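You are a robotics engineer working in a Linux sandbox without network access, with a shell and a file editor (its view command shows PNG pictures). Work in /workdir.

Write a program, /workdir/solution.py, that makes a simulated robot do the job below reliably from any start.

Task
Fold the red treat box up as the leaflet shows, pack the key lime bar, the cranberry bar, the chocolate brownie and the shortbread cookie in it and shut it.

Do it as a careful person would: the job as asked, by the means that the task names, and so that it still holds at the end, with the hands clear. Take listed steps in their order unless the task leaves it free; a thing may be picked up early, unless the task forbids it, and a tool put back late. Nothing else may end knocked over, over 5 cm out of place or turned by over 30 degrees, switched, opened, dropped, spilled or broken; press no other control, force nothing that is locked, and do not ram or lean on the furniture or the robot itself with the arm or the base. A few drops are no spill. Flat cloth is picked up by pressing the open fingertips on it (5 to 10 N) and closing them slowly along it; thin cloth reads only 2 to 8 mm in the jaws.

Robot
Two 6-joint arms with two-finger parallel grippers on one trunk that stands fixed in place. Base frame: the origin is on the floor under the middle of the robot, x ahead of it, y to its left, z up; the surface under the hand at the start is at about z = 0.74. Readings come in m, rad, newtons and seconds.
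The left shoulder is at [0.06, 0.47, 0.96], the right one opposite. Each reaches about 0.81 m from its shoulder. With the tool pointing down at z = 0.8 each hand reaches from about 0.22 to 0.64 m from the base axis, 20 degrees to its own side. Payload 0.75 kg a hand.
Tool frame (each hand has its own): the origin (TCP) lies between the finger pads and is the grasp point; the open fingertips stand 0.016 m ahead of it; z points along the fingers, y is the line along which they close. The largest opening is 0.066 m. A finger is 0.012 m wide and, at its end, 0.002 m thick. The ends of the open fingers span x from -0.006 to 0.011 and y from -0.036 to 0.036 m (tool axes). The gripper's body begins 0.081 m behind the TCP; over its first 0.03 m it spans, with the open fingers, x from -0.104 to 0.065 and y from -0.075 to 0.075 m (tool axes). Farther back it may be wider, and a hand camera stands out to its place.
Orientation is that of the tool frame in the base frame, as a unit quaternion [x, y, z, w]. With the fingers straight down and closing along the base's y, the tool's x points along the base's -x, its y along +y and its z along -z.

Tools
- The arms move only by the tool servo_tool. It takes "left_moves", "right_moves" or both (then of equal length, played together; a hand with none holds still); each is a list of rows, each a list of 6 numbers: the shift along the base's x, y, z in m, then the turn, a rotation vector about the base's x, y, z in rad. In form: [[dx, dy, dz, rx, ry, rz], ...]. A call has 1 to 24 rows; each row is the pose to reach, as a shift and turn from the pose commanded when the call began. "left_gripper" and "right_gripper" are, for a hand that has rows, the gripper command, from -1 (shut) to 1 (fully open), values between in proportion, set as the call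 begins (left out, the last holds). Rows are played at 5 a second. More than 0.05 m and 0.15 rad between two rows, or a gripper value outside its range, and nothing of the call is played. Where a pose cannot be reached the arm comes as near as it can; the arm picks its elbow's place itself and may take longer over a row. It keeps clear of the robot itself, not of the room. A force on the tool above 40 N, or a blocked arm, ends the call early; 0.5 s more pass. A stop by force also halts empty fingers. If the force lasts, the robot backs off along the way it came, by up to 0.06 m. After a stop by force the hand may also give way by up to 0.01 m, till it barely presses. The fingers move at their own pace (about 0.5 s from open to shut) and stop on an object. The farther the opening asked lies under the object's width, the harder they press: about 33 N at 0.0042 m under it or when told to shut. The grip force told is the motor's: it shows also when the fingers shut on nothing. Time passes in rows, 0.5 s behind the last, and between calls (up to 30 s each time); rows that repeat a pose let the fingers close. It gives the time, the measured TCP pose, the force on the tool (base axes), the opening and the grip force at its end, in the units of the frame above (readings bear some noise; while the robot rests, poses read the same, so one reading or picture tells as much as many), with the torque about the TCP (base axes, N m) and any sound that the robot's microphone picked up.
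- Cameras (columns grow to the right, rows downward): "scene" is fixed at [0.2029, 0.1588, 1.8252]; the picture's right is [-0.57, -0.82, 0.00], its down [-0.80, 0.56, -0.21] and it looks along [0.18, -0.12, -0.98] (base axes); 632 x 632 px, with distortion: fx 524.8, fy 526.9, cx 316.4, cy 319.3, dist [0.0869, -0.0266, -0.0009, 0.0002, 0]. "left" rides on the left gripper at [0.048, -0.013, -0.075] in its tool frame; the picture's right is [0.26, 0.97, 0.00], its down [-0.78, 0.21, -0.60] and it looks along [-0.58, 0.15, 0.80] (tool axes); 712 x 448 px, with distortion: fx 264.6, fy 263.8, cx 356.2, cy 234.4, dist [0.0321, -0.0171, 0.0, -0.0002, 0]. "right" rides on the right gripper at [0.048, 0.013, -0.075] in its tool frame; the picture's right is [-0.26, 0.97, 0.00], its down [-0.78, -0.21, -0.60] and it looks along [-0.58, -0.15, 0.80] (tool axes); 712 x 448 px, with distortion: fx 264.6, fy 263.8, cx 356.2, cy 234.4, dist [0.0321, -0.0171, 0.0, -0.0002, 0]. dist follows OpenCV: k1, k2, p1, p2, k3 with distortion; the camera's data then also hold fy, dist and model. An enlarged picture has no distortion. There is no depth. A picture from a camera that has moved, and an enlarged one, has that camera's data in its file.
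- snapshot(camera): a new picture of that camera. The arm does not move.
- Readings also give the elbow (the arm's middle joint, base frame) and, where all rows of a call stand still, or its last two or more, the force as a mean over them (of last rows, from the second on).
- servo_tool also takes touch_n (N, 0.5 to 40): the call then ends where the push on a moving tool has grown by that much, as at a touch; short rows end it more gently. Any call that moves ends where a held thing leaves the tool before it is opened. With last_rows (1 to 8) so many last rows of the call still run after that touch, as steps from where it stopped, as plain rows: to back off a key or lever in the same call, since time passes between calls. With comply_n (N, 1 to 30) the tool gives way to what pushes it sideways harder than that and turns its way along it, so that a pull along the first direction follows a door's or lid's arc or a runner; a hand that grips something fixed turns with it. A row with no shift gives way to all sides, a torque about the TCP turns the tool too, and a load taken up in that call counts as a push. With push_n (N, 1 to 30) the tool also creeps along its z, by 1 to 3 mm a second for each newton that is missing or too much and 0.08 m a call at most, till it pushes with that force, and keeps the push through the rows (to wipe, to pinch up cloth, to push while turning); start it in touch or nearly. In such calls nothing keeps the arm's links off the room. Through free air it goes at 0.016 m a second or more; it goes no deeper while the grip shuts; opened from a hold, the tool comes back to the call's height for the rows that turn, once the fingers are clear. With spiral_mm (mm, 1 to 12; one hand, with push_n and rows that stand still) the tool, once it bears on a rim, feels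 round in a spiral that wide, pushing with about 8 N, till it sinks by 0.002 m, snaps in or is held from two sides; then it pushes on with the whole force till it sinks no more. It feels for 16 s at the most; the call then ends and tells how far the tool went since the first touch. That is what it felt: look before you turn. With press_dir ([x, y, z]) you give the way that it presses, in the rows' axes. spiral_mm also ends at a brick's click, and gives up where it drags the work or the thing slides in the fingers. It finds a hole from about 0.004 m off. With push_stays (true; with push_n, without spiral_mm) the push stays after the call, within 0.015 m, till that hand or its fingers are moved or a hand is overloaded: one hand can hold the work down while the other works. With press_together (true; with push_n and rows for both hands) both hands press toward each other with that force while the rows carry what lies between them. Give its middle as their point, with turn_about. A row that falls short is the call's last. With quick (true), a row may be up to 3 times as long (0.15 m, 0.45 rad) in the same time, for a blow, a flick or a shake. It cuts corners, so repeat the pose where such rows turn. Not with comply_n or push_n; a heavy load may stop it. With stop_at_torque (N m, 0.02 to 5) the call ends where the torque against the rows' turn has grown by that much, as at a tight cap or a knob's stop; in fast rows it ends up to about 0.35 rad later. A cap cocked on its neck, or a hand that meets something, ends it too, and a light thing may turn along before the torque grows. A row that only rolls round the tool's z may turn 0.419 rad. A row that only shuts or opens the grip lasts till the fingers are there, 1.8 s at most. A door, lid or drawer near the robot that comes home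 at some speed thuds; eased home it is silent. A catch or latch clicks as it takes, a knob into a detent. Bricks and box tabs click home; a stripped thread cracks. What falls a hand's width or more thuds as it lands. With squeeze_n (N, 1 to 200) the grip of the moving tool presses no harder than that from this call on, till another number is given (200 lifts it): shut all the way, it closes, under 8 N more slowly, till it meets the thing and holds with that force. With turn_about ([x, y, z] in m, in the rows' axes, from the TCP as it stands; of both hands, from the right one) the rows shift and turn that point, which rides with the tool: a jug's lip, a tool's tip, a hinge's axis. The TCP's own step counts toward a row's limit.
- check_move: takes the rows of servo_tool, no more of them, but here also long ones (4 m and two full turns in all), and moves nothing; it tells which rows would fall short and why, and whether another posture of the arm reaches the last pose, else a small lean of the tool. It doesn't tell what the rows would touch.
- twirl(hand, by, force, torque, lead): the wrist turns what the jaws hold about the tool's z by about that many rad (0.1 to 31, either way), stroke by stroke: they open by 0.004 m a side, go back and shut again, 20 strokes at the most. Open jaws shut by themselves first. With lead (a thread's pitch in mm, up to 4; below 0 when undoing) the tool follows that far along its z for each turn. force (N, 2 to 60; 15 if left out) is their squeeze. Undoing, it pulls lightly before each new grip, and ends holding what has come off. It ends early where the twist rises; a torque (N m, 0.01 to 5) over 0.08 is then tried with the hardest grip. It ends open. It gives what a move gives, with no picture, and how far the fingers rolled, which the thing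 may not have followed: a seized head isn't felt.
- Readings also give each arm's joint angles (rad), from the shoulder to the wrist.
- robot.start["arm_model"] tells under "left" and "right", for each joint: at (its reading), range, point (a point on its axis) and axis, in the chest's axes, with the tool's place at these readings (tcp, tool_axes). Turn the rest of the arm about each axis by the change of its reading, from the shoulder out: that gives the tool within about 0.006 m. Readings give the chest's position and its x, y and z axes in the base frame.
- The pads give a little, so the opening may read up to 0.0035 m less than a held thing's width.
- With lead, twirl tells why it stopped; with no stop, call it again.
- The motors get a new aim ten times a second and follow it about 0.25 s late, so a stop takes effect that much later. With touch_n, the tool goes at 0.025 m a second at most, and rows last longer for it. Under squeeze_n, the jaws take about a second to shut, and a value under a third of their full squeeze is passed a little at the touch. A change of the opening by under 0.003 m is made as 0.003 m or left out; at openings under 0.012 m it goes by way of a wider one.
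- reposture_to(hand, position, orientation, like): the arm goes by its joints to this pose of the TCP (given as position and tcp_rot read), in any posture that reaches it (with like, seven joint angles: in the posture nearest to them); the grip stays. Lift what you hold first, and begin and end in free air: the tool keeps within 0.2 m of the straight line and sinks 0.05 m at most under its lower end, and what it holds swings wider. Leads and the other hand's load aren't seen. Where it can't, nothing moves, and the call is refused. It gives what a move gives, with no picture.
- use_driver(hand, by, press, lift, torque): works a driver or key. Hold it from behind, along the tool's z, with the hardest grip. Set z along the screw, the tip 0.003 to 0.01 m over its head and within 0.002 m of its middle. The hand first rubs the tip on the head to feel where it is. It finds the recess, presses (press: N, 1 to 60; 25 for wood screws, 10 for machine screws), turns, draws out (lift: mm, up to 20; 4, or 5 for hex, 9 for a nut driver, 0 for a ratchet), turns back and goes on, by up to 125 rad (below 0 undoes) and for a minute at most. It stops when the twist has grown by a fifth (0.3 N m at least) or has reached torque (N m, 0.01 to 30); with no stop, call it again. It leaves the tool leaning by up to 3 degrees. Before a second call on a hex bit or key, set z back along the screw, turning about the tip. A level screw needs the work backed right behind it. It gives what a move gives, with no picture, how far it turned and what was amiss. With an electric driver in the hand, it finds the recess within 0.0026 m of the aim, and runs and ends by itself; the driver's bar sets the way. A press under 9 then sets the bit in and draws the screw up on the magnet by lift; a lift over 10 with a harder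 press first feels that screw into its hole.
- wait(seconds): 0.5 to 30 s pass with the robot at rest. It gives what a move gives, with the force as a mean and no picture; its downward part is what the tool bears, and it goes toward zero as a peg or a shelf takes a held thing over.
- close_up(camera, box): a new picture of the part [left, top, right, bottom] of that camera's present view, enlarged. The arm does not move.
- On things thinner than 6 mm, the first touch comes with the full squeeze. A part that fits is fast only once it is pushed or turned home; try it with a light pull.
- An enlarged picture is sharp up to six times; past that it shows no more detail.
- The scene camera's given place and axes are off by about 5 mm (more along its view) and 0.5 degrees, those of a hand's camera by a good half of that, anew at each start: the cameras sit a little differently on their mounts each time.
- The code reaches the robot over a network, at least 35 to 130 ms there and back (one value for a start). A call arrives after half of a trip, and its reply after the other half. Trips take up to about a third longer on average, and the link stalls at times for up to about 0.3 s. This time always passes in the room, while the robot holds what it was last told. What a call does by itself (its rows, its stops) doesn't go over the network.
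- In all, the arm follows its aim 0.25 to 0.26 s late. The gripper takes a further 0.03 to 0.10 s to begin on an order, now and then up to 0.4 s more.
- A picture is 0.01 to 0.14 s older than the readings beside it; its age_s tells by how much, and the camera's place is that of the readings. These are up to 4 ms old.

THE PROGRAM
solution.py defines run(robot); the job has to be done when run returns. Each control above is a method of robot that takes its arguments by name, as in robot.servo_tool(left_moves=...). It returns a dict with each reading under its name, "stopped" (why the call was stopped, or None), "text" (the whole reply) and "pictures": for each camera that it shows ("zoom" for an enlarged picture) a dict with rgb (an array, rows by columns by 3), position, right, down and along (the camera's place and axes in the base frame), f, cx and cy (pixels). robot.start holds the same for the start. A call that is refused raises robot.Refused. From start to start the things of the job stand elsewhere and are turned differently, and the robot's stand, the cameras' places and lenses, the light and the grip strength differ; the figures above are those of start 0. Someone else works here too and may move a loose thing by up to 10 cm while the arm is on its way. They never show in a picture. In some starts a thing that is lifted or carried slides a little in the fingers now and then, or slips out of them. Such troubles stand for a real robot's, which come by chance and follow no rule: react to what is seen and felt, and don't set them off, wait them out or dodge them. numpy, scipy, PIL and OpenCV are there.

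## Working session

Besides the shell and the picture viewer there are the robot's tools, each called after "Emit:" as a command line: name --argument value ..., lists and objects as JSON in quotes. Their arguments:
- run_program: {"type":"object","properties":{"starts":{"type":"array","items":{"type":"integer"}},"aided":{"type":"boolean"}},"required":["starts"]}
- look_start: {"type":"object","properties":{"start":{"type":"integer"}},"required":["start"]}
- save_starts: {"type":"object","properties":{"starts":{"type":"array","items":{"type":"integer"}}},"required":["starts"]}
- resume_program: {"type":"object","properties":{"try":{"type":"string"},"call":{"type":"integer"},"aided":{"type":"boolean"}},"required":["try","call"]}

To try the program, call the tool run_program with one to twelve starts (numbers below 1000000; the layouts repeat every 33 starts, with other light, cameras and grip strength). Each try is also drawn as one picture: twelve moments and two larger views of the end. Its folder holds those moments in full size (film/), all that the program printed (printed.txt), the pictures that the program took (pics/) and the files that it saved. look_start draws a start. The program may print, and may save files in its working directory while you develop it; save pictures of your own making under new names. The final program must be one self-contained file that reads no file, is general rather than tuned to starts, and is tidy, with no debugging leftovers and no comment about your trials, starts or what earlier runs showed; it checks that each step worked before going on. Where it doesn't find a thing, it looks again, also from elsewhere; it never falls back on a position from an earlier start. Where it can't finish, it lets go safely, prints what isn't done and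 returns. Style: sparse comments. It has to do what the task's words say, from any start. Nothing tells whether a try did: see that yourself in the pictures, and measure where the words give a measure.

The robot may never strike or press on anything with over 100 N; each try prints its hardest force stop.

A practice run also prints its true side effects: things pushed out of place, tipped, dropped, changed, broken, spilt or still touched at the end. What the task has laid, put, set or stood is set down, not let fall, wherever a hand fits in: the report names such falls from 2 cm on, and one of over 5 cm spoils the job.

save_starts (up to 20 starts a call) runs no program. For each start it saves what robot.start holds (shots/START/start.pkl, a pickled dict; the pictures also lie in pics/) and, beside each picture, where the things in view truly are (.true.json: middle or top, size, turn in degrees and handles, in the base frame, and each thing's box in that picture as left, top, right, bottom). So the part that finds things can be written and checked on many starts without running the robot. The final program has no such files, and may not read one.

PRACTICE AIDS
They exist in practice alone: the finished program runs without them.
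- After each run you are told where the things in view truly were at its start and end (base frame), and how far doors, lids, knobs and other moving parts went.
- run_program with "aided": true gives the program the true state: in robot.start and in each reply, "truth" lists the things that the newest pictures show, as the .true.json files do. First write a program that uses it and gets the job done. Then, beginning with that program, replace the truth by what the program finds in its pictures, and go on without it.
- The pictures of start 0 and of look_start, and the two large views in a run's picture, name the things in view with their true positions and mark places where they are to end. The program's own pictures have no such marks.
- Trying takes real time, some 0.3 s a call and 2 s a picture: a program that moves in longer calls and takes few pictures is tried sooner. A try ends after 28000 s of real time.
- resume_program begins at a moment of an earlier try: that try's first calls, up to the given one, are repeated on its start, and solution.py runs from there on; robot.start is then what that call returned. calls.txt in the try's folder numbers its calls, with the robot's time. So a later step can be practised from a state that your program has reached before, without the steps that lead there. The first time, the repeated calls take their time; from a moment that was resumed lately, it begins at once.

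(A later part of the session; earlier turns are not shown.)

```bash
cd /workdir && cat exp/r59.py && ./mk exp/r59.py && wc -l solution.py && tail -30 solution.py
```

```text
watch('lift_lid', 'back', 'lid', 'flap'); watch('rock', 'back', 'lid')
def run(robot):
    j = restore(robot, '068_start59', 'fold_lid')
    stages(j, 'fold_back', 'fold_lid')
2085 solution.py
            getattr(j, s)()
        _print('DONE', last, stamp(j))
    except Trouble as e: print('STOPPED', s, e); j.stand_back()
    except Exception: out(traceback.format_exc()); _print(traceback.format_exc()[-100:])
    finally: save()
def fresh(robot):
    j = Job(Spy(robot)); J[:] = [j]; return j
def peek(j, h, tag, *names):
    a = j.body[h]; j.view(h); g = j.body.reply[a.name + '_grip_force']
    if any(np.isnan(ang(j, n, 1)) for n in names): zm(j, 0, 40, 0.45, 30)
    t = j.body.robot.truth.get('red treat box'); e = j.box.local(np.array(t['centre']) + j.body.robot.off)
    out('  ', tag, f'w{a.opening*1000:.1f} g{g}', loc(j,h,-1), loc(j,h,1), 'e', ((a.actual().p-a.goal().p)@j.box.R*1000).round(0), 'F', (a.felt@j.box.R).round(0), ' '.join(f'{sh(n)}={ang(j,n,2):.1f}' for n in names), f"box({e[0]:.0f},{e[1]:.0f},{(t['yaw'] + j.body.robot.dyaw - np.degrees(j.box.yaw) + 180) % 360 - 180:.1f}) z{e[2]:.0f} tilt{t['tilt']}")
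WATCH = []
def watch(method, *names):
    cls = Folding if hasattr(Folding, method) else Packing; f = getattr(cls, method)
    def g(s, *a, **k):
        WATCH.append((method, names))
        try: return f(s, *a, **k)
        finally: WATCH.pop()
    setattr(cls, method, g)
def _watched(b, r, *a, **k):
    if not WATCH or not WATCH[-1][1]: return
    j = J[0]; hands = [h for h in HANDS if a and isinstance(a[0], dict) and h in a[0]] or WATCHED[:1]
    if not hands or sys._getframe(2).f_code.co_name == 'open': return
    WATCHED[:] = hands; method, names = WATCH[-1]; peek(j, hands[0], f'c{b.robot.n} {method[:9]} {hands[0][0]}', *names)
WATCHED = []; hook_(Body, 'play', _watched); hook_(Body, 'wait', _watched)
watch('lift_lid', 'back', 'lid', 'flap'); watch('rock', 'back', 'lid')
def run(robot):
    j = restore(robot, '068_start59', 'fold_lid')
    stages(j, 'fold_back', 'fold_lid')
```

```bash
cd /workdir && cat lib/d_fold.py
```

```text
# ---------------------------------------------------------------- folding

# How a flap is folded: by which hand and with its camera on which side; where along the crease (mm) and with what
# slant it is prised and laid over; where the other hand pins the box; the angle to go to, and the one that stays.
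Flap = namedtuple("Flap", "hand camera prise_at prise_lean span fold_at fold_lean pin_at over stays")
FLAPS = {"far side": Flap("front", (0, -1), -64, (0, 8), 0.059, -30, (15, 35), 50, 150, 90),
         "near side": Flap("front", (0, -1), -10, (0, 8), 0.059, -25, (-15, 42), 50, 153, 90),
         "far wing": Flap("rear", (0, 1), 235, (0, -12), 0.057, 240, (15, -32), 152, 156, 96),
         "near wing": Flap("rear", (0, 1), 235, (0, -8), 0.057, 240, (-15, -42), 152, 160, 96),
         "flap": Flap("rear", (1, 0), 0, (0, 0), 0.057, 0, (0, -29), 150, 116, 66)}
PRISED = 11


class Crease:
    """A crease of a panel that lies on the table, at one place along it."""

    def __init__(self, box, name, along, width=None):
        _, way, distance, outline = PANELS[name]
        self.name, self.out, self.width = name, box.R @ way, width or (outline @ way[:2]).max() - distance
        self.torque = 1.4 * np.ptp(outline @ abs(cross(way, UP))[:2])
        self.origin = box.p + self.out * distance + box.R @ abs(cross(way, UP)) * along / 1000 + UP * CARD

    def at(self, out, up):
        return self.origin + self.out * out + UP * up

    def turn(self, degrees):
        return rot(cross(self.out, UP) * np.radians(degrees))


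def bulge(axes, outward, way, rise):
    """How far the finger on the outward side stands out that way from its tip, up to this height over it."""
    back, sense = np.linspace(0, 0.05, 26)[:, None], np.sign(axes[:, 1] @ outward)
    corners = np.vstack([([x, y * sense, 0] + back * [wider, thicker * sense, -1]) @ axes.T
                         for x, wider in ((-0.0045, -0.39), (0.0045, 0.21))
                         for y, thicker in ((0, 0.07), (0.002, 0.41))])
    return (corners[corners[:, 2] < rise] @ way).max()


def on_inner_wall(front, top, inner, down):
    """Box y and z (mm) of the inner wall's face, this far down from its crease, and the way into that face."""
    a, b, c = np.cumsum([front, top, inner])
    return (np.array([-81.5 - 48.1 * cos(a) - 6.8 * cos(b) - down * cos(c) - 2 * sin(c),
                      1.5 + 48.1 * sin(a) + 6.8 * sin(b) + down * sin(c) - 2 * cos(c)]), np.array([sin(c), cos(c)]))


class Folding(Bench):
    """The moves that fold the box. Creases spring back, so each is bent well past the angle that is to stay."""

    def drag_box(self):
        """Slides the box to its place under both hands' fingertips."""
        box = self.box
        spots = {"front": touching(box.at(0, -25 if box.angles["front"] else -105, 2),
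                                  self.box.tool(-15, 25 if box.angles["front"] else 15, (0, -1))),
                 "rear": touching(box.at(0, 150, 2), self.box.tool(-15, -25, (0, 1)))}
        if box.angles["floor"]:
            spots = {"front": self.on_lid(145), "rear": touching(box.at(0, 255, 2), self.box.tool(0, -15, (1, 0)))}
        elif box.angles["back"]:
            del spots["rear"]
        for hand, pose in spots.items():
            self.approach(hand, pose, 0, self.headroom(hand))
        self.press(9, **spots)
        turn, rows = rotvec(self.place.R @ box.R.T), {}
        count = 2 + int((np.linalg.norm(self.place.p - box.p) + 0.15 * np.linalg.norm(turn)) / 0.007)
        for hand, pose in spots.items():
            points = [box.p + (self.place.p - box.p) * part + rot(turn * part) @ (pose.p - box.p)
                      for part in np.linspace(0, 1, count + 1)]
            way = unit(points[-1] - points[0] + UP * 1e-5)
            # The joints' friction lightens a hand that is drawn in, and weighs down one that reaches out.
            weight = 10 - 3.5 * way @ unit((pose.p - self.body[hand].shoulder) * [1, 1, 0])
            rows[hand] = [Pose(p, pose.R, way * 4.5 - UP * weight) for p in points[1:]]
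        self.body.move(**rows)
        self.box = self.place.folded(box.angles)
        self.lift(*spots)

    def on_lid(self, y):
        """The front fingertips' pose on the lid, reaching over the box as it stands tipped back."""
        return touching(self.box.at(0, y, 1.5), self.box.tool(-17, 21, (1, 0)))

    def pin(self, hand, y, lean=40):
        """Pins the box to the table with shut fingers."""
        pose = touching(self.box.at(0, y, 1.5), self.box.tool(0, INWARD[hand] * lean, (0, -INWARD[hand])))
        pose = self.on_lid(y) if self.box.angles["floor"] else pose
        self.approach(hand, pose, 0, self.headroom(hand))
        self.press(22, **{hand: pose})

    def pin_front(self, force):
        """Pins the box by the inner edge of the front wall's top, which also presses that level."""
        pose = Pose(self.box.at(0, -72.5, 51), self.box.tool(0, 45, (1, 0)))
        self.approach("front", pose, 0)
        self.press(force, front=pose)
        return pose

    def prise(self, hand, crease, axes, span, tilt, squeeze):
        """Gives a flat flap a first set: one fingertip pins the card behind the crease, the other squeezes the
        flap's edge, and the hand tilts about the first. Tells whether the edge came along."""
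        arm = self.body[hand]

        def astride(inner, degrees, opening, force=(0, 0, 0)):
            turn = crease.turn(degrees)
            return Pose(inner + turn @ crease.out * opening / 2, turn @ axes, force)

        start = astride(crease.at(crease.width - span, -0.0005), -2.5, span + 0.007)
        self.approach(hand, start, span + 0.007)
        self.press(21, **{hand: start})
        self.body.grip(hand, span - 0.014, 12, 4)
        inner = arm.actual().p - crease.out * arm.opening / 2
        inner[2] = TABLE + 0.002
        force = -crease.out * 3 - UP * 22
        self.body.move(**{hand: [(astride(inner, a, arm.opening - 0.002, force), 0.006) for a in (-1, 0.5, 2)]})
        # The joints' friction takes a part of the weight, and only a firmly pinned card bears a firm squeeze.
        force -= UP * np.clip(29 - arm.felt[2], 0, 12)
        self.body.move(**{hand: [arm.goal().pressing(force)]})
        self.body.grip(hand, span - 0.018, squeeze, 3)
        opening = arm.opening
        self.body.move(**{hand: [(astride(inner, a, opening - 0.002, force), 0.006)
                                 for a in np.linspace(2, tilt, 4)[1:]]})
        self.body.wait(2)
        held = arm.opening > span - 0.016
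        self.body.move(**{hand: [(astride(inner, a, opening - 0.001, -UP * 18), 0.008)
                                 for a in (tilt, tilt * 0.7, tilt * 0.4)]})
        self.body.open(hand, span + 0.007)
        self.lift(hand)
        return held

    def hook(self, hand, crease, axes, gap, push=3):
        """Sets one open finger under a raised flap's edge. Gives the hand's pose for each angle of the flap."""
        def pose(angle, pull=0, squeeze=0, depth=0.009, axes=axes):
            upright = np.degrees(np.arctan2(-axes[2, 2], -axes[:, 2] @ crease.out))
            outer = axes[:, 1] * np.sign(axes[:, 1] @ crease.out) * 0.033
            radial, onward = crease.turn(angle) @ crease.out, crease.turn(angle) @ UP
            edge = crease.at(0, -CARD / 2) + radial * crease.width - onward * CARD / 2
            tip = edge - crease.turn(max(angle, upright)) @ crease.out * depth
            return touching(tip - outer, axes, onward * pull - radial * squeeze)

        start = pose(gap).shifted(crease.out * 0.011)
        self.approach(hand, start, 0.066, 0.07)
        self.body.move(**{hand: [start.shifted(UP * 0.015), (start, 0.005), (pose(gap, 0, push), 0.004)]})
        return pose

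    def overfold(self, hand, crease, axes, angle):
        """Lays a prised flap over to this angle, keeps it there till the crease has set, and lets it back."""
        arm, pose = self.body[hand], self.hook(hand, crease, axes, PRISED)
        force = pull = crease.torque / (crease.width - 0.005)
        self.body.move(**{hand: [(pose(a, pull * min(a / 40, 1), np.interp(a, [40, 80], [4, 0])), 0.008)
                                 for a in np.linspace(18, angle - 6, 18)]})
        while force < 19:
            lag = (pose(angle).p - arm.actual().p) @ crease.turn(angle) @ UP + 0.0015
            if lag < 0.001:
                break
            force += min(lag * 700, 4)
            self.body.move(**{hand: [pose(angle - 3, force)]})
        self.body.wait(7)
        self.body.move(**{hand: [(pose(a, pull * max(a - 95, 0) / 70), 0.012)
                                 for a in np.linspace(angle, angle / 2, 8)[1:]]})
        self.lift(hand)

    def fold_ear(self, hand, side, end, now, angle):
        """Comes down astride an ear and sweeps it in, pushing low down so that its side wall stays upright."""
        axes, opening = self.box.tool(0, -end * 40, (0, end)), 0.044
        outward = self.box.way(side, 0)

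        def spot(degrees):
            return self.box.at(side * (87 - 42 * sin(degrees)), end * (78 + 42 * cos(degrees)), 14)

        def pose(degrees, push=0):
            onward = self.box.way(-side * cos(degrees), -end * sin(degrees))
            tip = spot(degrees) - onward * (bulge(axes, outward, onward, 0.031) + CARD / 2)
            return Pose(tip - outward * opening / 2, axes, onward * push)

        starts = (Pose(spot(a), axes) for a in np.arange(now - 5, 25, 6))
        start = next((s for s in starts if self.body[hand].solve(s.shifted(outward * 0.003)) is not None), pose(30))
        self.approach(hand, start, opening, 0.07)
        first = np.clip(now, -10, 40)
        sweep = np.linspace(first, angle, 2 + int((angle - first) / 12))
        self.body.move(**{hand: [start.shifted(UP * 0.035), (start, 0.01), *[(pose(a, 1.5), 0.009) for a in sweep]]})
        self.body.wait(6)
        self.body.move(**{hand: [(pose(a), 0.012) for a in np.linspace(angle, 55, 8)[1:]]})
        self.lift(hand)

    def square_sides(self):
        """Nudges each side wall in till its ears rest on the floor; raised ears would prop the front wall's top."""
        def pose(side, x, push=0):
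            return Pose(self.box.at(side * (x - 22), -15, 38), axes, self.box.way(-side * push, 0))

        axes = self.box.tool(0, 35, (0, -1))
        for side in SIDES:
            self.approach("front", pose(side, 113), 0.044, 0.04)
            self.body.move(front=[pose(side, 113), (pose(side, 88, 4), 0.005)])
            self.body.wait(2)
            self.body.move(front=[(pose(side, 108), 0.007), pose(side, 108).shifted(UP * 0.04)])

    def astride_front(self, spot, finger, lean, opening=66, force=(0, 0)):
        """The front hand's pose with its outer (-1) or its inner (1) fingertip at this box y and z."""
        y, z = np.array(spot) - finger * opening / 2 * np.array([cos(lean), sin(lean)])
        return Pose(self.box.at(0, y, z), self.box.tool(0, lean, (1, 0)), self.box.way(0, *force))

    def raise_front(self):
        """Swings the front wall up against the ears."""
        pose = self.hook("front", Crease(self.box, "front", 0, 0.0998), self.box.tool(0, 38, (1, 0)), 5, 6)
        self.body.move(front=[(pose(a, np.interp(a, [0, 20, 90], [0, 2.5, 3]), np.interp(a, [9, 20, 50], [5, 2, 0]),
                                   np.interp(a, [10, 40], [0.009, 0.014])), 0.012) for a in np.linspace(9, 94, 18)])
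        self.body.wait(3)
        self.body.move(front=[(pose(a), 0.02) for a in np.linspace(85, 35, 6)])
        self.lift("front")

    def crease_top(self):
        """Bends the front wall's top strip down over the ears. The fingertip draws the inner wall taut as it pushes;
        otherwise the inner wall's crease would give instead."""
        def pushing(front, top, down, push):
            spot, into = on_inner_wall(front, top, 14, down)
            return self.astride_front(spot, -1, 30, force=into * push), 0.008

        start = self.astride_front((-175, 50), -1, 30)
        self.approach("front", start, 0.066)
        self.body.move(front=[start, *[pushing(front, 4, 30, 1.5) for front in (45, 58, 70)],
                             pushing(82, 8, 25, 2), pushing(82, 8, 10, 2), pushing(84, 8, 12, 3)])
        self.body.move(front=[pushing(91, *step) for step in ((12, 14, 6), (32, 17, 8), (52, 20, 9))])
        self.body.move(front=[pushing(91, top, down, 9) for top, down in ((72, 23), (88, 25), (100, 26))])
        self.body.wait(5)
        self.body.move(front=[pushing(front, top, 26, 0) for front, top in ((88, 80), (75, 62), (55, 48), (45, 40))])
        self.lift("front", height=0.04)

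    def roll_front(self):
        """One finger rolls the inner wall down over the ears while the other backs the front wall, till they pinch."""
        def pushing(front, top, inner, down, push):
            spot, into = on_inner_wall(front, top, inner, down)
            return self.astride_front(spot, 1, 5, force=into * push)

        if self.box.angles["inner"] < 45:
            opening, way = 66, [pushing(*step) for step in (
                (42, 50, 5, 28, 0), (65, 62, 5, 30, 2), (85, 70, 8, 32, 4), (91, 90, 10, 34, 6), (91, 94, 25, 37, 6),
                (91, 94, 38, 39, 6))]
        else:
            # An inner wall that has been rolled before lies on the ears till the front wall is upright.
            opening, way = 45, [self.astride_front((y, z), -1, lean, 45, (push, 0)) for y, z, lean, push in (
                (-135, 22, 45, 0), (-108, 30, 45, 1), (-96, 38, 42, 2), (-83, 41, 40, 3), (-83, 32, 22, 3),
                (-83, 17, 5, 3))]
        self.approach("front", way[0], opening / 1000, 0.04)
        self.body.move(front=[way[0], *[(pose, 0.008) for pose in way[1:]]])
        self.box.angles |= {"front": 51, "top": 55, "inner": 65}
        for inner in (38, 50, 62):
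            spot, into = on_inner_wall(90, 94, inner, 39)
            opening = spot[0] + 83
            pose = self.astride_front(spot, 1, 5, opening, (0, into[1] * 5))
            self.body.move({"front": opening / 1000}, front=[(pose, 0.006)])
        rows = self.body.trace("front", [(self.astride_front((-83, 13), -1, 5, 9), 0.002)])
        self.body.play({"front": rows}, {"front": 0}, squeeze_n=200)
        self.body.wait(2)

    def seat_tabs(self):
        """Rocks the pinching hand, so that its inner finger draws the inner wall down till the tabs click."""
        for lean in (0, -5, -10, -14, 0, 12, 20, 10, 0, -6, -12, -17, 5, 22, 5, -8, -18):
            self.body.move(front=[(self.astride_front((-83, 13), -1, lean, 9, (0, -4)), 0.002)])
            if self.body.clicks >= 2 and lean < -10:
                break
        self.body.move(front=[self.body["front"].goal().pressing((0, 0, 0))])
        self.body.open("front", 0.066)
        self.lift("front", height=0.09)

    def lift_lid(self):
        """Swings the lid up by its prised flap till the back wall stands against the ears."""
        def axes(angle):
            return self.box.tool(0, np.interp(angle, [gap + 5, 90], [-28, -55]), (1, 0))

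        gap = max(self.box.angles["back"] - 2, 2)
        pose = self.hook("rear", Crease(self.box, "back", 0, 0.239), axes(gap), gap, 4)
        self.body.move(rear=[(pose(a, 1.5, np.interp(a - gap, [3, 15, 45], [4, 2, 0]),
                                  np.interp(a - gap, [1, 20], [0.009, 0.017]), axes(a)), 0.014)
                             for a in np.linspace(gap + 1, 100, 34)])
        self.body.wait(5)
        back = [pose(a, depth=0.017, axes=axes(a)) for a in np.linspace(92, 38, 7)]
        self.body.move(rear=[*[(pose, 0.025) for pose in back], back[-1].shifted(self.box.way(0, 0.045, 0.065))])

    def rock(self, hand, name, out, up, lean):
        """Tips the box over on the back crease, by a fingertip this far out and up on the part that is raised (m)."""
        crease, now = Crease(self.box, name, 0), self.box.angles[name]

        def pose(angle):
            return Pose(crease.origin + crease.turn(angle) @ (crease.out * out + UP * up),
                        self.box.tool(0, lean, (0, -INWARD[hand])))

        self.approach(hand, pose(now + 8), 0, 0.075)
        self.body.move(**{hand: [pose(now + 8), *[(pose(a), 0.01) for a in np.linspace(now, 4, 8)]]})
        self.lift(hand, height=0.09)

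    def from_behind(self):
        """Tool axes for pushing from behind the box; the left arm turns its wrist away from the furniture."""
        return rot(UP * (0.3 if self.body["rear"].name == "left" else 0)) @ self.box.tool(0, -52, (0, 1))

    def behind_lid(self, back, lid, push=0, forward=0, out=None):
        """The pose of the rear fingertips on the lid's outside, this far out from its crease (mm)."""
        both, out = back + lid, out or np.interp(back, [60, 85], [135, 100])
        spot = self.box.at(0, 81.5 + 48 * cos(back) + out * cos(both) + 2 * sin(both),
                           1.5 + 48 * sin(back) + out * sin(both) - 2 * cos(both))
        into, axes = self.box.way(0, -sin(both), cos(both)), self.from_behind()
        return Pose(spot - into * 0.0045 * abs(axes[:, 0] @ into), axes, into * push + self.box.way(0, -forward))

    def push_back_up(self, angle, lid=0, push=1.5, out=None):
        """Pushes the back wall up to this angle from behind the lid."""
        now = min(self.box.angles["back"], 50)
        start = self.behind_lid(now - 10, lid, out=out)
        self.approach("rear", start.shifted(self.box.way(0, 0.05)), 0, 0.06)
        self.body.move(rear=[start.shifted(self.box.way(0, 0.05)), start, *[
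            (self.behind_lid(a, lid + 5, push, 0, out), 0.018) for a in np.linspace(now - 3, angle, 11)]])

    def raise_back(self):
        self.push_back_up(93)
        self.body.wait(5)
        self.body.move(rear=[*[(self.behind_lid(a, 0), 0.025) for a in np.linspace(85, 40, 6)],
                              self.behind_lid(40, 0).shifted(self.box.way(0, 0.06))])

    def on_flap(self, gape, flap, push=0, close=0, lean=None):
        """The front hand's pose astride the lid's front corner, one fingertip on the flap and one on the lid, with
        the lid this far from shut; push is toward the hinge."""
        along, shut = np.array([cos(gape), -sin(gape)]), np.array([-sin(gape), -cos(gape)])
        spot = [81, 49.5] - along * (153.2 + 19 * cos(flap) + 2 * sin(flap)) + shut * (19 * sin(flap) - 2 * cos(flap))
        return self.astride_front(spot, -1, lean or 40 - gape, 32, along * push + shut * close)

    def behind_back(self, gap=0, up=0):
        """The pose of the rear fingertips behind the upright back wall (mm)."""
        return Pose(self.box.at(0, 84.5 + gap, 41 + up), self.from_behind())

    def swing_lid(self):
        """Brings the lid forward while the front hand pins the front wall; that hand then takes it by its corner."""
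        pin, first = self.pin_front(14), self.on_flap(37, 65, lean=45)
        self.push_back_up(91)
        self.body.move(rear=[(self.behind_lid(91, a, 2.5, 1), 0.014) for a in (18, 30, 42, 54)])
        self.body.move(front=[pin, pin.shifted(self.box.way(0, -0.04, 0.035))])
        self.body.move({"front": 0.032}, front=[
            first.shifted(self.box.way(0, -0.045, 0.025)), first.shifted(self.box.way(0, -0.006, 0.012)),
            (first, 0.005), (self.on_flap(33, 70, 1, 1.2, 45), 0.005)])
        self.body.move(rear=[self.behind_lid(88, 35), self.behind_back(23, 50), self.behind_back(15),
                              (self.behind_back(3), 0.004)])

    def swing_bent_lid(self):
        """A lid that has been bent before gives sooner than the back wall, so it is pushed close to its crease."""
        pin, first = self.pin_front(14), self.on_flap(42, 76, lean=25)
        self.push_back_up(91, self.box.angles["lid"], 4, 12)
        self.body.move(rear=[(self.behind_lid(91, 54, 4, 1, out), 0.014) for out in (25, 45)])
        self.body.move(front=[pin, pin.shifted(self.box.way(0, -0.04, 0.035))])
        self.body.move({"front": 0.032}, front=[
            first.shifted(self.box.way(0, -0.06)), first,
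            *[(self.on_flap(gape, 76, 0, 1.2, lean), 0.006) for gape, lean in ((35, 25), (28, 20), (21, 16))]])
        self.body.move(rear=[self.behind_back(23, 50), self.behind_back(18), (self.behind_back(2), 0.004)])

    def catch_lid(self, gape):
        """Takes a lid that stands ajar by its corner, with the rear hand behind the back wall."""
        first = self.on_flap(gape + 1, 80)
        self.approach("rear", self.behind_back(25), 0, 0.06)
        self.body.move(rear=[self.behind_back(25), (self.behind_back(3), 0.004)])
        self.approach("front", first.shifted(self.box.way(0, -0.008)), 0.032, 0.04)
        self.body.move(front=[first.shifted(self.box.way(0, -0.008, 0.012)), (first, 0.005)])

    def tuck_flap(self, widest):
        """One hand backs the box while the other bends the flap in and lowers it behind the front wall."""
        arm = self.body["front"]
        for force in (8, 11, 14):
            self.body.move(front=[(self.on_flap(widest, 70, 1, 1.2), 0.005)])
            steps = np.repeat([(31, 80, 0.5), (28, 92, 0.75), (24, 102, 1), (20, 106, 1), (16, 106, 1), (13, 106, 1),
                               (10, 106, 1), (10, 106, 1), (10, 100, 0.5), (9, 96, 0), (9, 92, 0)], 2, 0)
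            steps = np.minimum(steps * [1, 1, force], [widest, 180, force])
            self.body.move(front=[(self.on_flap(gape, flap, push, 0.8), 0.1) for gape, flap, push in steps],
                           rear=[(self.behind_back().pressing(self.box.way(0, -push * cos(gape))), 0.1)
                                  for gape, _, push in steps])
            # A flap that has stayed outside the front wall keeps the hand back.
            if force == 14 or (arm.goal().p - arm.actual().p) @ self.box.way(0, 1) < 0.005:
                break
            self.body.move(front=[(self.on_flap(gape, 65, 0, 0.8), 0.008) for gape in np.linspace(12, widest, 3)])
        self.body.move(front=[(self.astride_front((y, 71), 1, lean, 32, (0, -1.5)), 0.008)
                             for y, lean in ((-47, 25), (-50, 0))])
        self.press_lid()
        self.body.move(rear=[self.behind_back(30, 10)])
        self.lift("front")
        self.body.move(rear=[self.behind_back(80, 80)])

    def press_lid(self):
        """Presses the lid flush: one fingertip is on it, and the other lands on the front wall."""
        for force in (3, 6, 9, 13):
            self.body.move(front=[(self.astride_front((-77, 51), -1, 0, 32, (0, -force)), 0.005)])
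            if self.box.local(self.body["front"].actual().p)[2] < 52.5:
                break
        self.body.wait(5)
```

Emit:
resume_program --try "068_start59" --call 280 --aided true

```text
start 59: the program ran to its end; ended at 831 s after 169 calls; force stops 0; side effects: none; picture: runs/072_start59/film.png
truly, at the start (base frame, m): red treat box middle [0.455, 0.048, 0.741], turned -180.0 degrees; key lime bar middle [0.584, 0.413, 0.749], turned 76.0 degrees; red treat box inside top [0.455, 0.046, 0.743], turned -180.0 degrees; cranberry bar middle [0.376, 0.361, 0.749], turned -111.0 degrees; chocolate brownie middle [0.531, 0.327, 0.749], turned -143.0 degrees; shortbread cookie middle [0.614, -0.302, 0.749], turned -97.0 degrees; red treat box right back ear middle [0.345, -0.058, 0.741], turned to 0.0 degrees (shut 90.0, open 0.0); red treat box right side middle [0.344, 0.047, 0.741], turned to 0.0 degrees (shut 90.0, open 0.0); red treat box right lid wing middle [0.356, -0.162, 0.741], turned to 0.0 degrees (shut 90.0, open 0.0); red treat box back wall middle [0.455, -0.058, 0.741], turned to -0.0 degrees (shut 90.0, open 0.0); red treat box lid middle [0.456, -0.158, 0.741], turned to 0.0 degrees (shut 90.0, open 0.0); red treat box right front ear middle [0.344, 0.155, 0.741], turned to -0.0 degrees (shut 90.0, open 0.0); red treat box inner wall middle [0.454, 0.208, 0.741], turned to 0.0 degrees (shut 90.0, open 0.0); red treat box wall top middle [0.454, 0.181, 0.741], turned to -0.0 degrees (shut 90.0, open 0.0); red treat box front wall middle [0.454, 0.154, 0.741], turned to -0.0 degrees (shut 90.0, open 0.0); red treat box lid flap middle [0.457, -0.254, 0.741], turned to 0.0 degrees (shut 90.0, open 0.0)
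truly, at the end (base frame, m): red treat box middle [0.419, 0.092, 0.741], turned -178.0 degrees; key lime bar middle [0.584, 0.413, 0.749], turned 76.0 degrees; red treat box inside top [0.419, 0.09, 0.743], turned -178.0 degrees; cranberry bar middle [0.376, 0.361, 0.749], turned -111.0 degrees; chocolate brownie middle [0.531, 0.327, 0.749], turned -143.0 degrees; shortbread cookie middle [0.614, -0.302, 0.749], turned -97.0 degrees; red treat box lid flap middle [0.428, -0.128, 0.897], turned to 70.3 degrees (shut 90.0, open 0.0); red treat box wall top middle [0.416, 0.17, 0.789], turned to 94.8 degrees (shut 90.0, open 0.0); red treat box front wall middle [0.416, 0.173, 0.766], turned to 89.4 degrees (shut 90.0, open 0.0); red treat box inner wall middle [0.417, 0.166, 0.765], turned to 84.3 degrees (shut 90.0, open 0.0); red treat box lid middle [0.426, -0.081, 0.827], turned to 0.3 degrees (shut 90.0, open 0.0); red treat box right lid wing middle [0.345, -0.073, 0.842], turned to 94.2 degrees (shut 90.0, open 0.0); red treat box right side middle [0.333, 0.088, 0.766], turned to 90.1 degrees (shut 90.0, open 0.0); red treat box left lid wing middle [0.506, -0.067, 0.842], turned to 93.4 degrees (shut 90.0, open 0.0); red treat box left side middle [0.506, 0.095, 0.766], turned to 89.8 degrees (shut 90.0, open 0.0); flashlight battery middle [0.545, 0.662, 0.889], turned -90.0 degrees
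truly, parts that move: red treat box right back ear turns from 90 (shut) to 0 (open) degrees: 0 at the start, 0 to 92 on the way, 90.9 at the end; red treat box right side turns from 90 (shut) to 0 (open) degrees: 0 at the start, 0 to 90.3 on the way, 90.1 at the end; red treat box right lid wing turns from 90 (shut) to 0 (open) degrees: 0 at the start, 0 to 159.2 on the way, 94.2 at the end; red treat box back wall turns from 90 (shut) to 0 (open) degrees: -0 at the start, -0.4 to 90 on the way, 43.1 at the end; red treat box lid turns from 90 (shut) to 0 (open) degrees: 0 at the start, -1 to 13.9 on the way, 0.3 at the end; red treat box right front ear turns from 90 (shut) to 0 (open) degrees: -0 at the start, -0 to 89.6 on the way, 89.6 at the end; red treat box inner wall turns from 90 (shut) to 0 (open) degrees: 0 at the start, 0 to 93.6 on the way, 84.3 at the end; red treat box wall top turns from 90 (shut) to 0 (open) degrees: -0 at the start, -0 to 94.9 on the way, 94.8 at the end
DONE fold_lid c449 t831
```

```bash
cd /workdir && cat lib/f_job.py && ls runs | tail -3
```

```text
# ---------------------------------------------------------------- the job

class Job(Folding, Packing):
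    """The steps of the job, each repeated till it is seen or felt to have worked."""

    def get_ready(self):
        for _ in range(3):
            self.survey()
            if all(self.calibrate(hand) for hand in HANDS):
                break
        else:
            raise Trouble("the arms could not be calibrated")
        # From here on, places are reckoned from the arms rather than from the scene camera.
        common = sum(arm.shift for arm in self.body.arms.values()) * [0.5, 0.5, 0]
        for arm in self.body.arms.values():
            arm.shift = arm.shift - common
        self.box.p -= common
        self.stand_back()
        self.locate()
        self.search(list(TREATS))
        self.make_room()
        for name in TREATS:
            if self.stranded(name):
                self.pass_over(name)

    def in_place(self, shift, turn):
        """Once the back wall stands, the box is slid under one finger, which cannot turn it."""
        square = self.box.angles["back"] or abs(self.box.yaw - self.place.yaw) < turn
        return square and np.linalg.norm(self.box.p - self.place.p) < shift

    def room_from(self, name):
        """The room that a treat has to leave; one that is still to be passed over need only let the box by."""
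        return self.room(() if name in self.treats and self.stranded(name) else ROOM)

    def in_the_way(self, name):
        room = self.room_from(name)
        return name not in self.treats or any(depth_in(room, point) > 0 for point in self.treats[name].outline())

    def pass_over(self, name):
        """Hands a treat to the other hand by way of the flat lid."""
        def action(_):
            if name not in self.treats:
                self.search([name])
            if self.stranded(name):
                self.bring(name, (35, 122), OPEN)
            else:
                self.park(name, self.room())

        self.attempt(f"pass the {name} over", action, lambda: not (self.in_the_way(name) or self.stranded(name)), 10)

    def make_room(self, slack=0.012):
        """Moves the treats out of the way, and the box to where both hands can work on it."""
        for name in TREATS:
            if name not in self.packed and self.in_the_way(name):
                self.attempt(f"move the {name} aside", lambda _: self.park(name, self.room_from(name)),
                             lambda: not self.in_the_way(name), 5)
        if not self.in_place(slack, slack * 4):
            self.attempt("slide the box into place", lambda _: self.drag_box(),
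                         lambda: self.locate() or self.in_place(0.015, 0.07), 8)

    def step(self, what, action, done, tries=5, outcomes=()):
        """A step on the box, which is brought back first if it has been shifted far."""
        def act(count):
            if (count or not self.in_place(0.019, 0.12)) and self.box.angles["lid"] < 60:
                self.make_room(0.012 if count < 2 else 0.007)
            action(count)

        self.attempt(what, act, lambda: self.locate(outcomes) or done(), tries)

    def prise_up(self, name, hand, along, axes, span, tilt, width=None):
        def action(count):
            self.lay_lid()
            crease = Crease(self.box, name, along, width)
            held = self.prise(hand, crease, self.box.tool(*axes), span, tilt, (15, 17, 13)[count % 3])
            self.box.angles[name] = PRISED * held

        self.box.angles[name] = 0
        self.step(f"prise up the {name}", action, lambda: self.box.angles[name], 8)

    def prise_flap(self, name):
        flap = FLAPS[name]
        self.prise_up(name, flap.hand, flap.prise_at, (*flap.prise_lean, flap.camera), flap.span, 24)

    def fold_flaps(self, *names):
        def fold(name, flap, extra=0):
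            if self.box.angles[name] < PRISED / 2:
                self.prise_flap(name)
            self.lay_lid()
            self.pin(OTHER[flap.hand], flap.pin_at)
            axes = self.box.tool(*flap.fold_lean, flap.camera)
            self.overfold(flap.hand, Crease(self.box, name, flap.fold_at), axes, flap.over + extra)
            self.box.angles |= {name: flap.stays} | {ear: -20 for ear in NAMES if PANELS[ear][0] == name}

        for name in names:
            if not self.box.angles[name]:
                self.prise_flap(name)
        for name in names:
            flap = FLAPS[name]
            self.step(f"fold the {name} up", lambda _: fold(name, flap), lambda: self.stands(name, flap.stays, 20))
            # A wing that does not lean inward would land on its side wall.
            if "wing" in name and not self.stands(name, flap.stays, 0):
                self.step(f"fold the {name} in", lambda _: fold(name, flap, 3),
                          lambda: self.stands(name, flap.stays, 20))

    def fold_sides(self):
        self.fold_flaps("far side", "near side")

    def ear_angle(self, name):
        """An ear that is folded in shows only by its cut edges."""
        angle, clarity = gauge_ear(self.views, self.box, name)
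        if clarity <= 0.9:
            angle = gauge(self.views, self.box.folded({name: 0}), name, -60, 30) or 1
        self.box.angles[name] = angle
        return angle

    def fold_ears(self):
        for hand, end, pin_at, over, least in (("front", -1, 50, 152, 78), ("rear", 1, -108, 165, 88)):
            ears = {f"{SIDES[side]} {'front' if end < 0 else 'back'} ear": side for side in (-1, 1)}

            def action(count):
                self.pin(OTHER[hand], pin_at)
                for name, side in ears.items():
                    if self.box.angles[name] < least:
                        self.fold_ear(hand, side, end, self.box.angles[name], over + count * 2)
                        self.box.angles[name] = over * 0.6

            for name in ears:
                self.ear_angle(name)
            self.step("fold the ears in", action, lambda: min([self.ear_angle(name) for name in ears]) >= least)

    def fold_front(self):
        def stand_up(count):
            if count == 2 or not self.box.angles["inner"]:
                self.prise_up("inner", "front", 0, (8, 0, (1, 0)), 0.048, 30, 0.0449)
            self.pin("rear", 62, 42)
            self.raise_front()

        def crease(_):
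            self.pin("rear", 62, 42)
            self.square_sides()
            self.crease_top()
            self.box.angles |= {"front": 50, "top": 55, "inner": 15}

        def lock(_):
            self.pin("rear", 62, 42)
            self.roll_front()
            self.seat_tabs()
            if self.body.clicks:
                self.box.angles |= {name: 90 for name in NAMES if "front" in name}
                self.box.angles |= {"top": 82, "inner": 98, "near side": 95, "far side": 95}

        self.step("stand the front wall up", stand_up, lambda: self.stands("front", 45, 20))
        self.step("crease the front wall's top", crease, lambda: self.box.angles["top"] and self.stands("top", 55, 10))
        self.body.clicks = 0
        self.step("lock the front wall's tabs", lock, lambda: self.body.clicks and self.stands("front", 90, 15))

    def fold_back(self):
        def action(_):
            if self.box.angles["back"] < 4:
                self.box.angles["back"] = 0
                self.prise_flap("flap")
            self.pin_front(18)
            self.lift_lid()

        self.step("stand the back wall up", action, lambda: self.stands("back", 42, 6), 5, [{"back": 42}, {"back": 0}])

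    def lay_lid(self):
        """Tips a box whose back wall is folded onto its lid, so that the table backs the lid again."""
        def action(_):
            self.rock("rear", "back", 0.18, 0, 0)
            self.box.angles |= {"floor": self.box.angles["back"], "back": 0}

        if self.box.angles["back"]:
            self.step("tip the box onto its lid", action, lambda: self.box.angles["floor"])

    def fold_lid(self):
        def stand_up(_):
            self.pin_front(18)
            self.raise_back()

        self.fold_flaps("far wing", "near wing", "flap")
        if self.box.angles["floor"]:
            self.step("set the box on its floor", lambda _: self.rock("front", "floor", 0.132, 0.04, 15),
                      lambda: not self.box.angles["floor"])
        self.step("stand the lid up", stand_up, lambda: self.stands("back", 42, 9))

    def pack(self):
        for _ in range(4):
            for name in TREATS:
                if name not in self.packed:
                    self.attempt(f"pack the {name}", lambda _: self.stow(name),
                                 lambda: self.locate() or name in self.packed, 8)
            self.look_inside()
            forward = [name for name in sorted(self.packed) if self.box.local(self.treats[name].p)[1] < -30]
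            for name in forward:
                self.attempt(f"draw the {name} back", lambda _: self.draw_back(name), lambda: self.locate() or True)
            if len(self.packed) == len(TREATS) and not forward:
                break
        if len(self.packed) < len(TREATS):
            raise Trouble("not all the treats are seen in the box")

    def shut(self):
        def action(_):
            gape = 180 - self.box.angles["back"] - self.box.angles["lid"]
            if gape < 25:
                self.catch_lid(gape)
                self.tuck_flap(max(gape, 12))
            elif self.box.angles["lid"]:
                self.swing_bent_lid()
                self.tuck_flap(21)
            else:
                self.swing_lid()
                self.tuck_flap(32)

        sprung = [{"back": 48, "lid": lid, "flap": 70} for lid in (0, 22, 45)]
        self.step("shut the lid", action, lambda: self.box.angles["lid"] == 90 and self.stands("lid", 90, 7), 5,
                  [dict.fromkeys(("back", "lid", "flap"), 90), *sprung])


def run(robot):
    job = Job(robot)
    steps = [("make ready", job.get_ready), ("fold the sides", job.fold_sides), ("fold the ears", job.fold_ears),
             ("fold the front wall", job.fold_front), ("fold the back wall", job.fold_back),
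             ("fold the lid's wings and flap", job.fold_lid), ("pack the treats", job.pack), ("shut the box", job.shut)]
    for i, (_, step) in enumerate(steps):
        try:
            step()
        except Trouble as trouble:
            job.stand_back()
            print(f"Stopped: {trouble}. Not done: {', '.join(what for what, _ in steps[i:])}.")
            return
    print("The box is folded, packed and shut.")
070_start51
071_start59
072_start59
```

View /workdir/runs/072_start59/film.png

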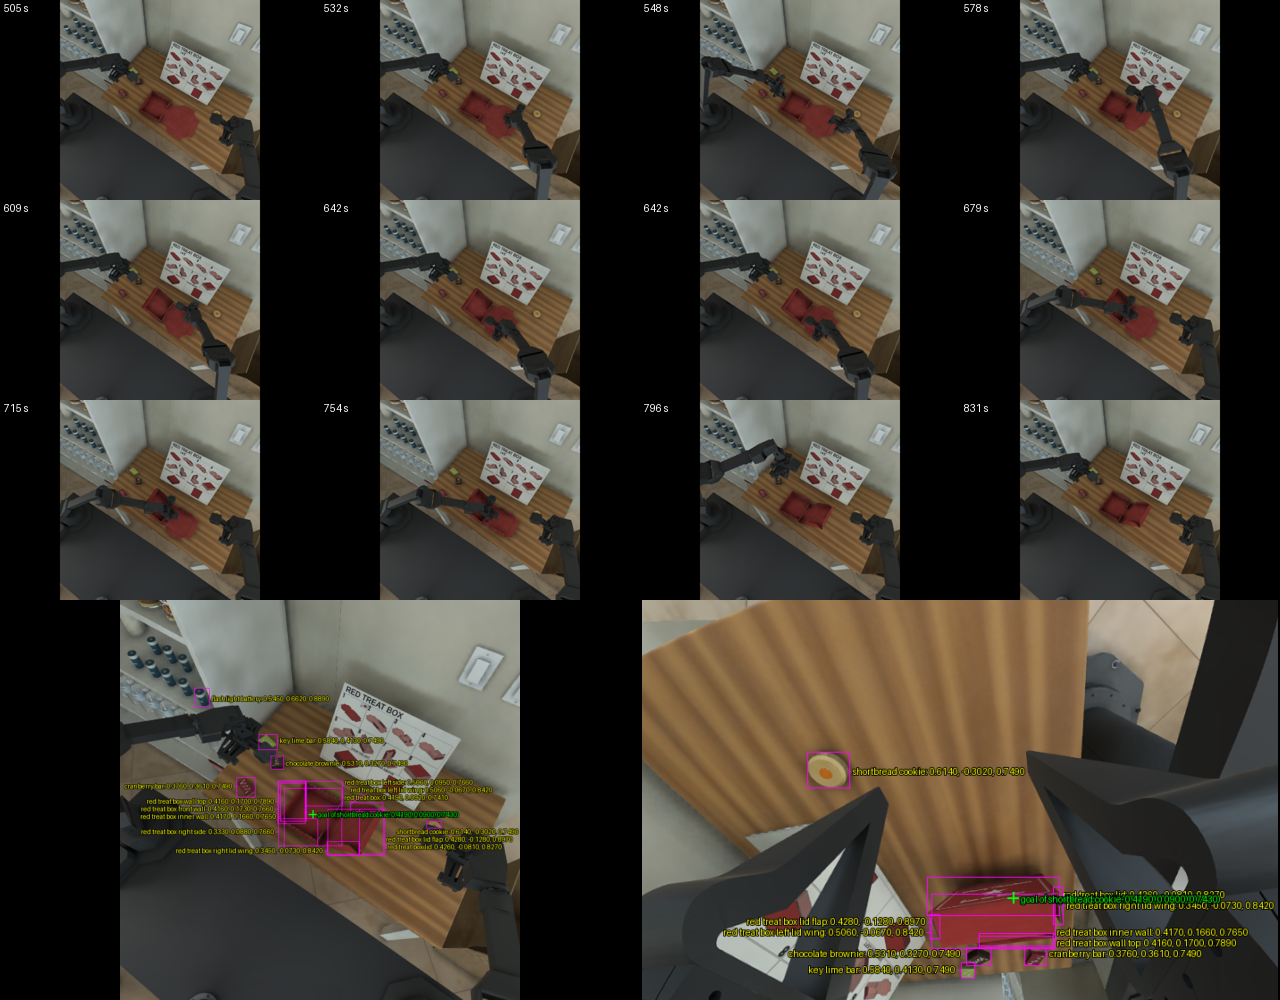

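```bash
cd /workdir && cut -c1-200 runs/072_start59/dev.txt | head -120
```

```text
[ck 282: call 282]
c282 t505 STAND THE BACK WALL UP
[ck 282: call 282]
c282 t505 PRISE UP THE FLAP
    prise flap True 56/9/27 56/12/23 56/12/29 56/14/28 52/11/29 46/13/28 40/5/9
   c297 t537 box(-13,-7,2.3) mm0.022 [95,95|0,0] ns=90 fs=90 nfe=90 ffe=90 front=89 top=86 inner=94 flap=13 err(1,-0,0.7)
   c303 lift_lid r w63.8 g1.0 [ -1. 315.   1.] [ -1. 259.  31.] e [-1. -0. -0.] F [7. 6. 4.] back=nan lid=0.0 flap=13.5 box(1,-2,0.7) z1 tilt0
   c308 lift_lid r w63.5 g0.1 [  1.  42. 220.] [  1.   5. 272.] e [ 1. -2. -1.] F [10.  9.  0.] back=88.1 lid=11.5 flap=18.5 box(1,-2,0.7) z2 tilt1
   c310 lift_lid r w63.8 g0.1 [  1.  41. 220.] [  1.   4. 272.] e [ 1. -3. -1.] F [ 7.  8. -0.] back=90.0 lid=9.7 flap=17.7 box(1,-2,0.7) z1 tilt1
   c312 lift_lid r w63.5 g0.0 [  1. 306. 200.] [  1. 256. 239.] e [ 1.  1. -0.] F [-1. -0. -5.] back=40.5 lid=0.1 flap=15.9 box(1,-2,0.7) z1 tilt0
   c320 t574 box(-12,-11,2.9) mm0.045 [95,95|0,41] ns=90 fs=90 nfe=90 front=89 top=95 inner=84 flap=16 err(1,0,0.2)
    gauge back 39
[ck fold_lid: call 320]
[ck 320: call 320]
c320 t574 PRISE UP THE FAR WING
[ck 320: call 320]
c320 t574 TIP THE BOX ONTO ITS LID
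   c323 rock r w0.0 g23.5 [  1. 261.  14.] [  1. 261.  14.] e [ 1.  0. -2.] F [-1. -1.  3.] back=33.9 lid=-1.0 box(0,13,0.2) z43 tilt32
   c325 rock r w0.0 g23.5 [  1. 260. 103.] [  1. 260. 103.] e [-1. -1. -0.] F [-1. -1. -4.] back=34.0 lid=-1.0 box(0,14,0.2) z45 tilt33
   c330 t587 box(-13,-12,2.7) mm0.029 [95,95|34,0] ns=90 fs=90 front=89 top=95 inner=84 flap=16 err(2,2,0.3) tilt33
    prise far wing True 60/11/26 60/11/14 60/10/24 60/15/24 56/13/29 52/11/22 42/8/21
   c345 t618 box(-10,-10,1.2) mm0.029 [95,95|34,0] ns=90 fs=90 front=89 top=95 inner=84 flap=16 fw=13 err(1,1,0.8) tilt33
[ck 345: call 345]
c345 t618 PRISE UP THE NEAR WING
    prise near wing True 55/11/21 55/10/22 55/10/27 54/14/29 51/11/28 48/12/30 42/7/10
   c359 t648 box(-14,-13,1.8) mm0.029 [95,95|33,0] ns=90 fs=90 nfe=90 front=89 top=95 inner=84 flap=16 nw=15 fw=13 err(2,2,0.2) tilt33
[ck 359: call 359]
c359 t648 FOLD THE FAR WING UP
[ck 359: call 359]
c359 t648 SLIDE THE BOX INTO PLACE
   c373 t672 box(-8,-7,1.5) mm0.027 [95,95|33,0] ns=90 fs=90 nfe=90 front=89 top=95 inner=84 flap=16 nw=15 fw=13 err(-0,1,0.5) tilt33
   c389 t707 box(-10,-6,1.2) mm0.034 [95,95|34,0] ns=90 fs=90 front=89 top=95 inner=84 flap=15 nw=15 fw=94 err(1,1,0.8) tilt33
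    gauge fw 99
    gauge fw 99
[ck 389: call 389]
c389 t707 FOLD THE NEAR WING UP
   c405 t745 box(-10,-3,1.9) mm0.045 [95,95|34,0] ns=90 fs=90 front=89 top=95 inner=84 flap=15 nw=94 fw=94 err(1,-0,0.2) tilt34
    gauge nw 111
    gauge nw 111
[ck 405: call 405]
c405 t745 FOLD THE FLAP UP
   c422 t783 box(-10,-4,2.3) mm0.049 [95,95|34,0] ns=90 fs=90 front=90 top=95 inner=84 flap=70 nw=94 fw=94 err(1,2,-0.2) tilt34
    gauge flap 66
[ck 422: call 422]
c422 t783 SET THE BOX ON ITS FLOOR
   c425 rock f w0.0 g21.5 [  0. -48.  51.] [  0. -48.  51.] e [ 0. -0. -1.] F [-0.  1.  4.] back=36.7 lid=0.0 box(0,2,-0.3) z0 tilt0
   c427 rock f w0.0 g21.9 [ -2. -47. 141.] [ -2. -47. 141.] e [-2.  0.  0.] F [ 0.  0. -4.] back=36.7 lid=nan box(0,2,-0.3) z0 tilt0
   c434 t798 box(-10,-5,2.1) mm0.036 [95,95|0,37] ns=90 fs=90 nfe=90 front=90 top=95 inner=84 flap=70 nw=94 fw=94 err(0,2,-0.1)
[ck 434: call 434]
c434 t798 STAND THE LID UP
   c449 t831 box(-10,-3,1.9) mm0.037 [95,95|0,44] ns=90 fs=90 nfe=90 front=89 top=95 inner=84 flap=70 nw=94 fw=93 err(1,-1,0.1)
    gauge back 42
```

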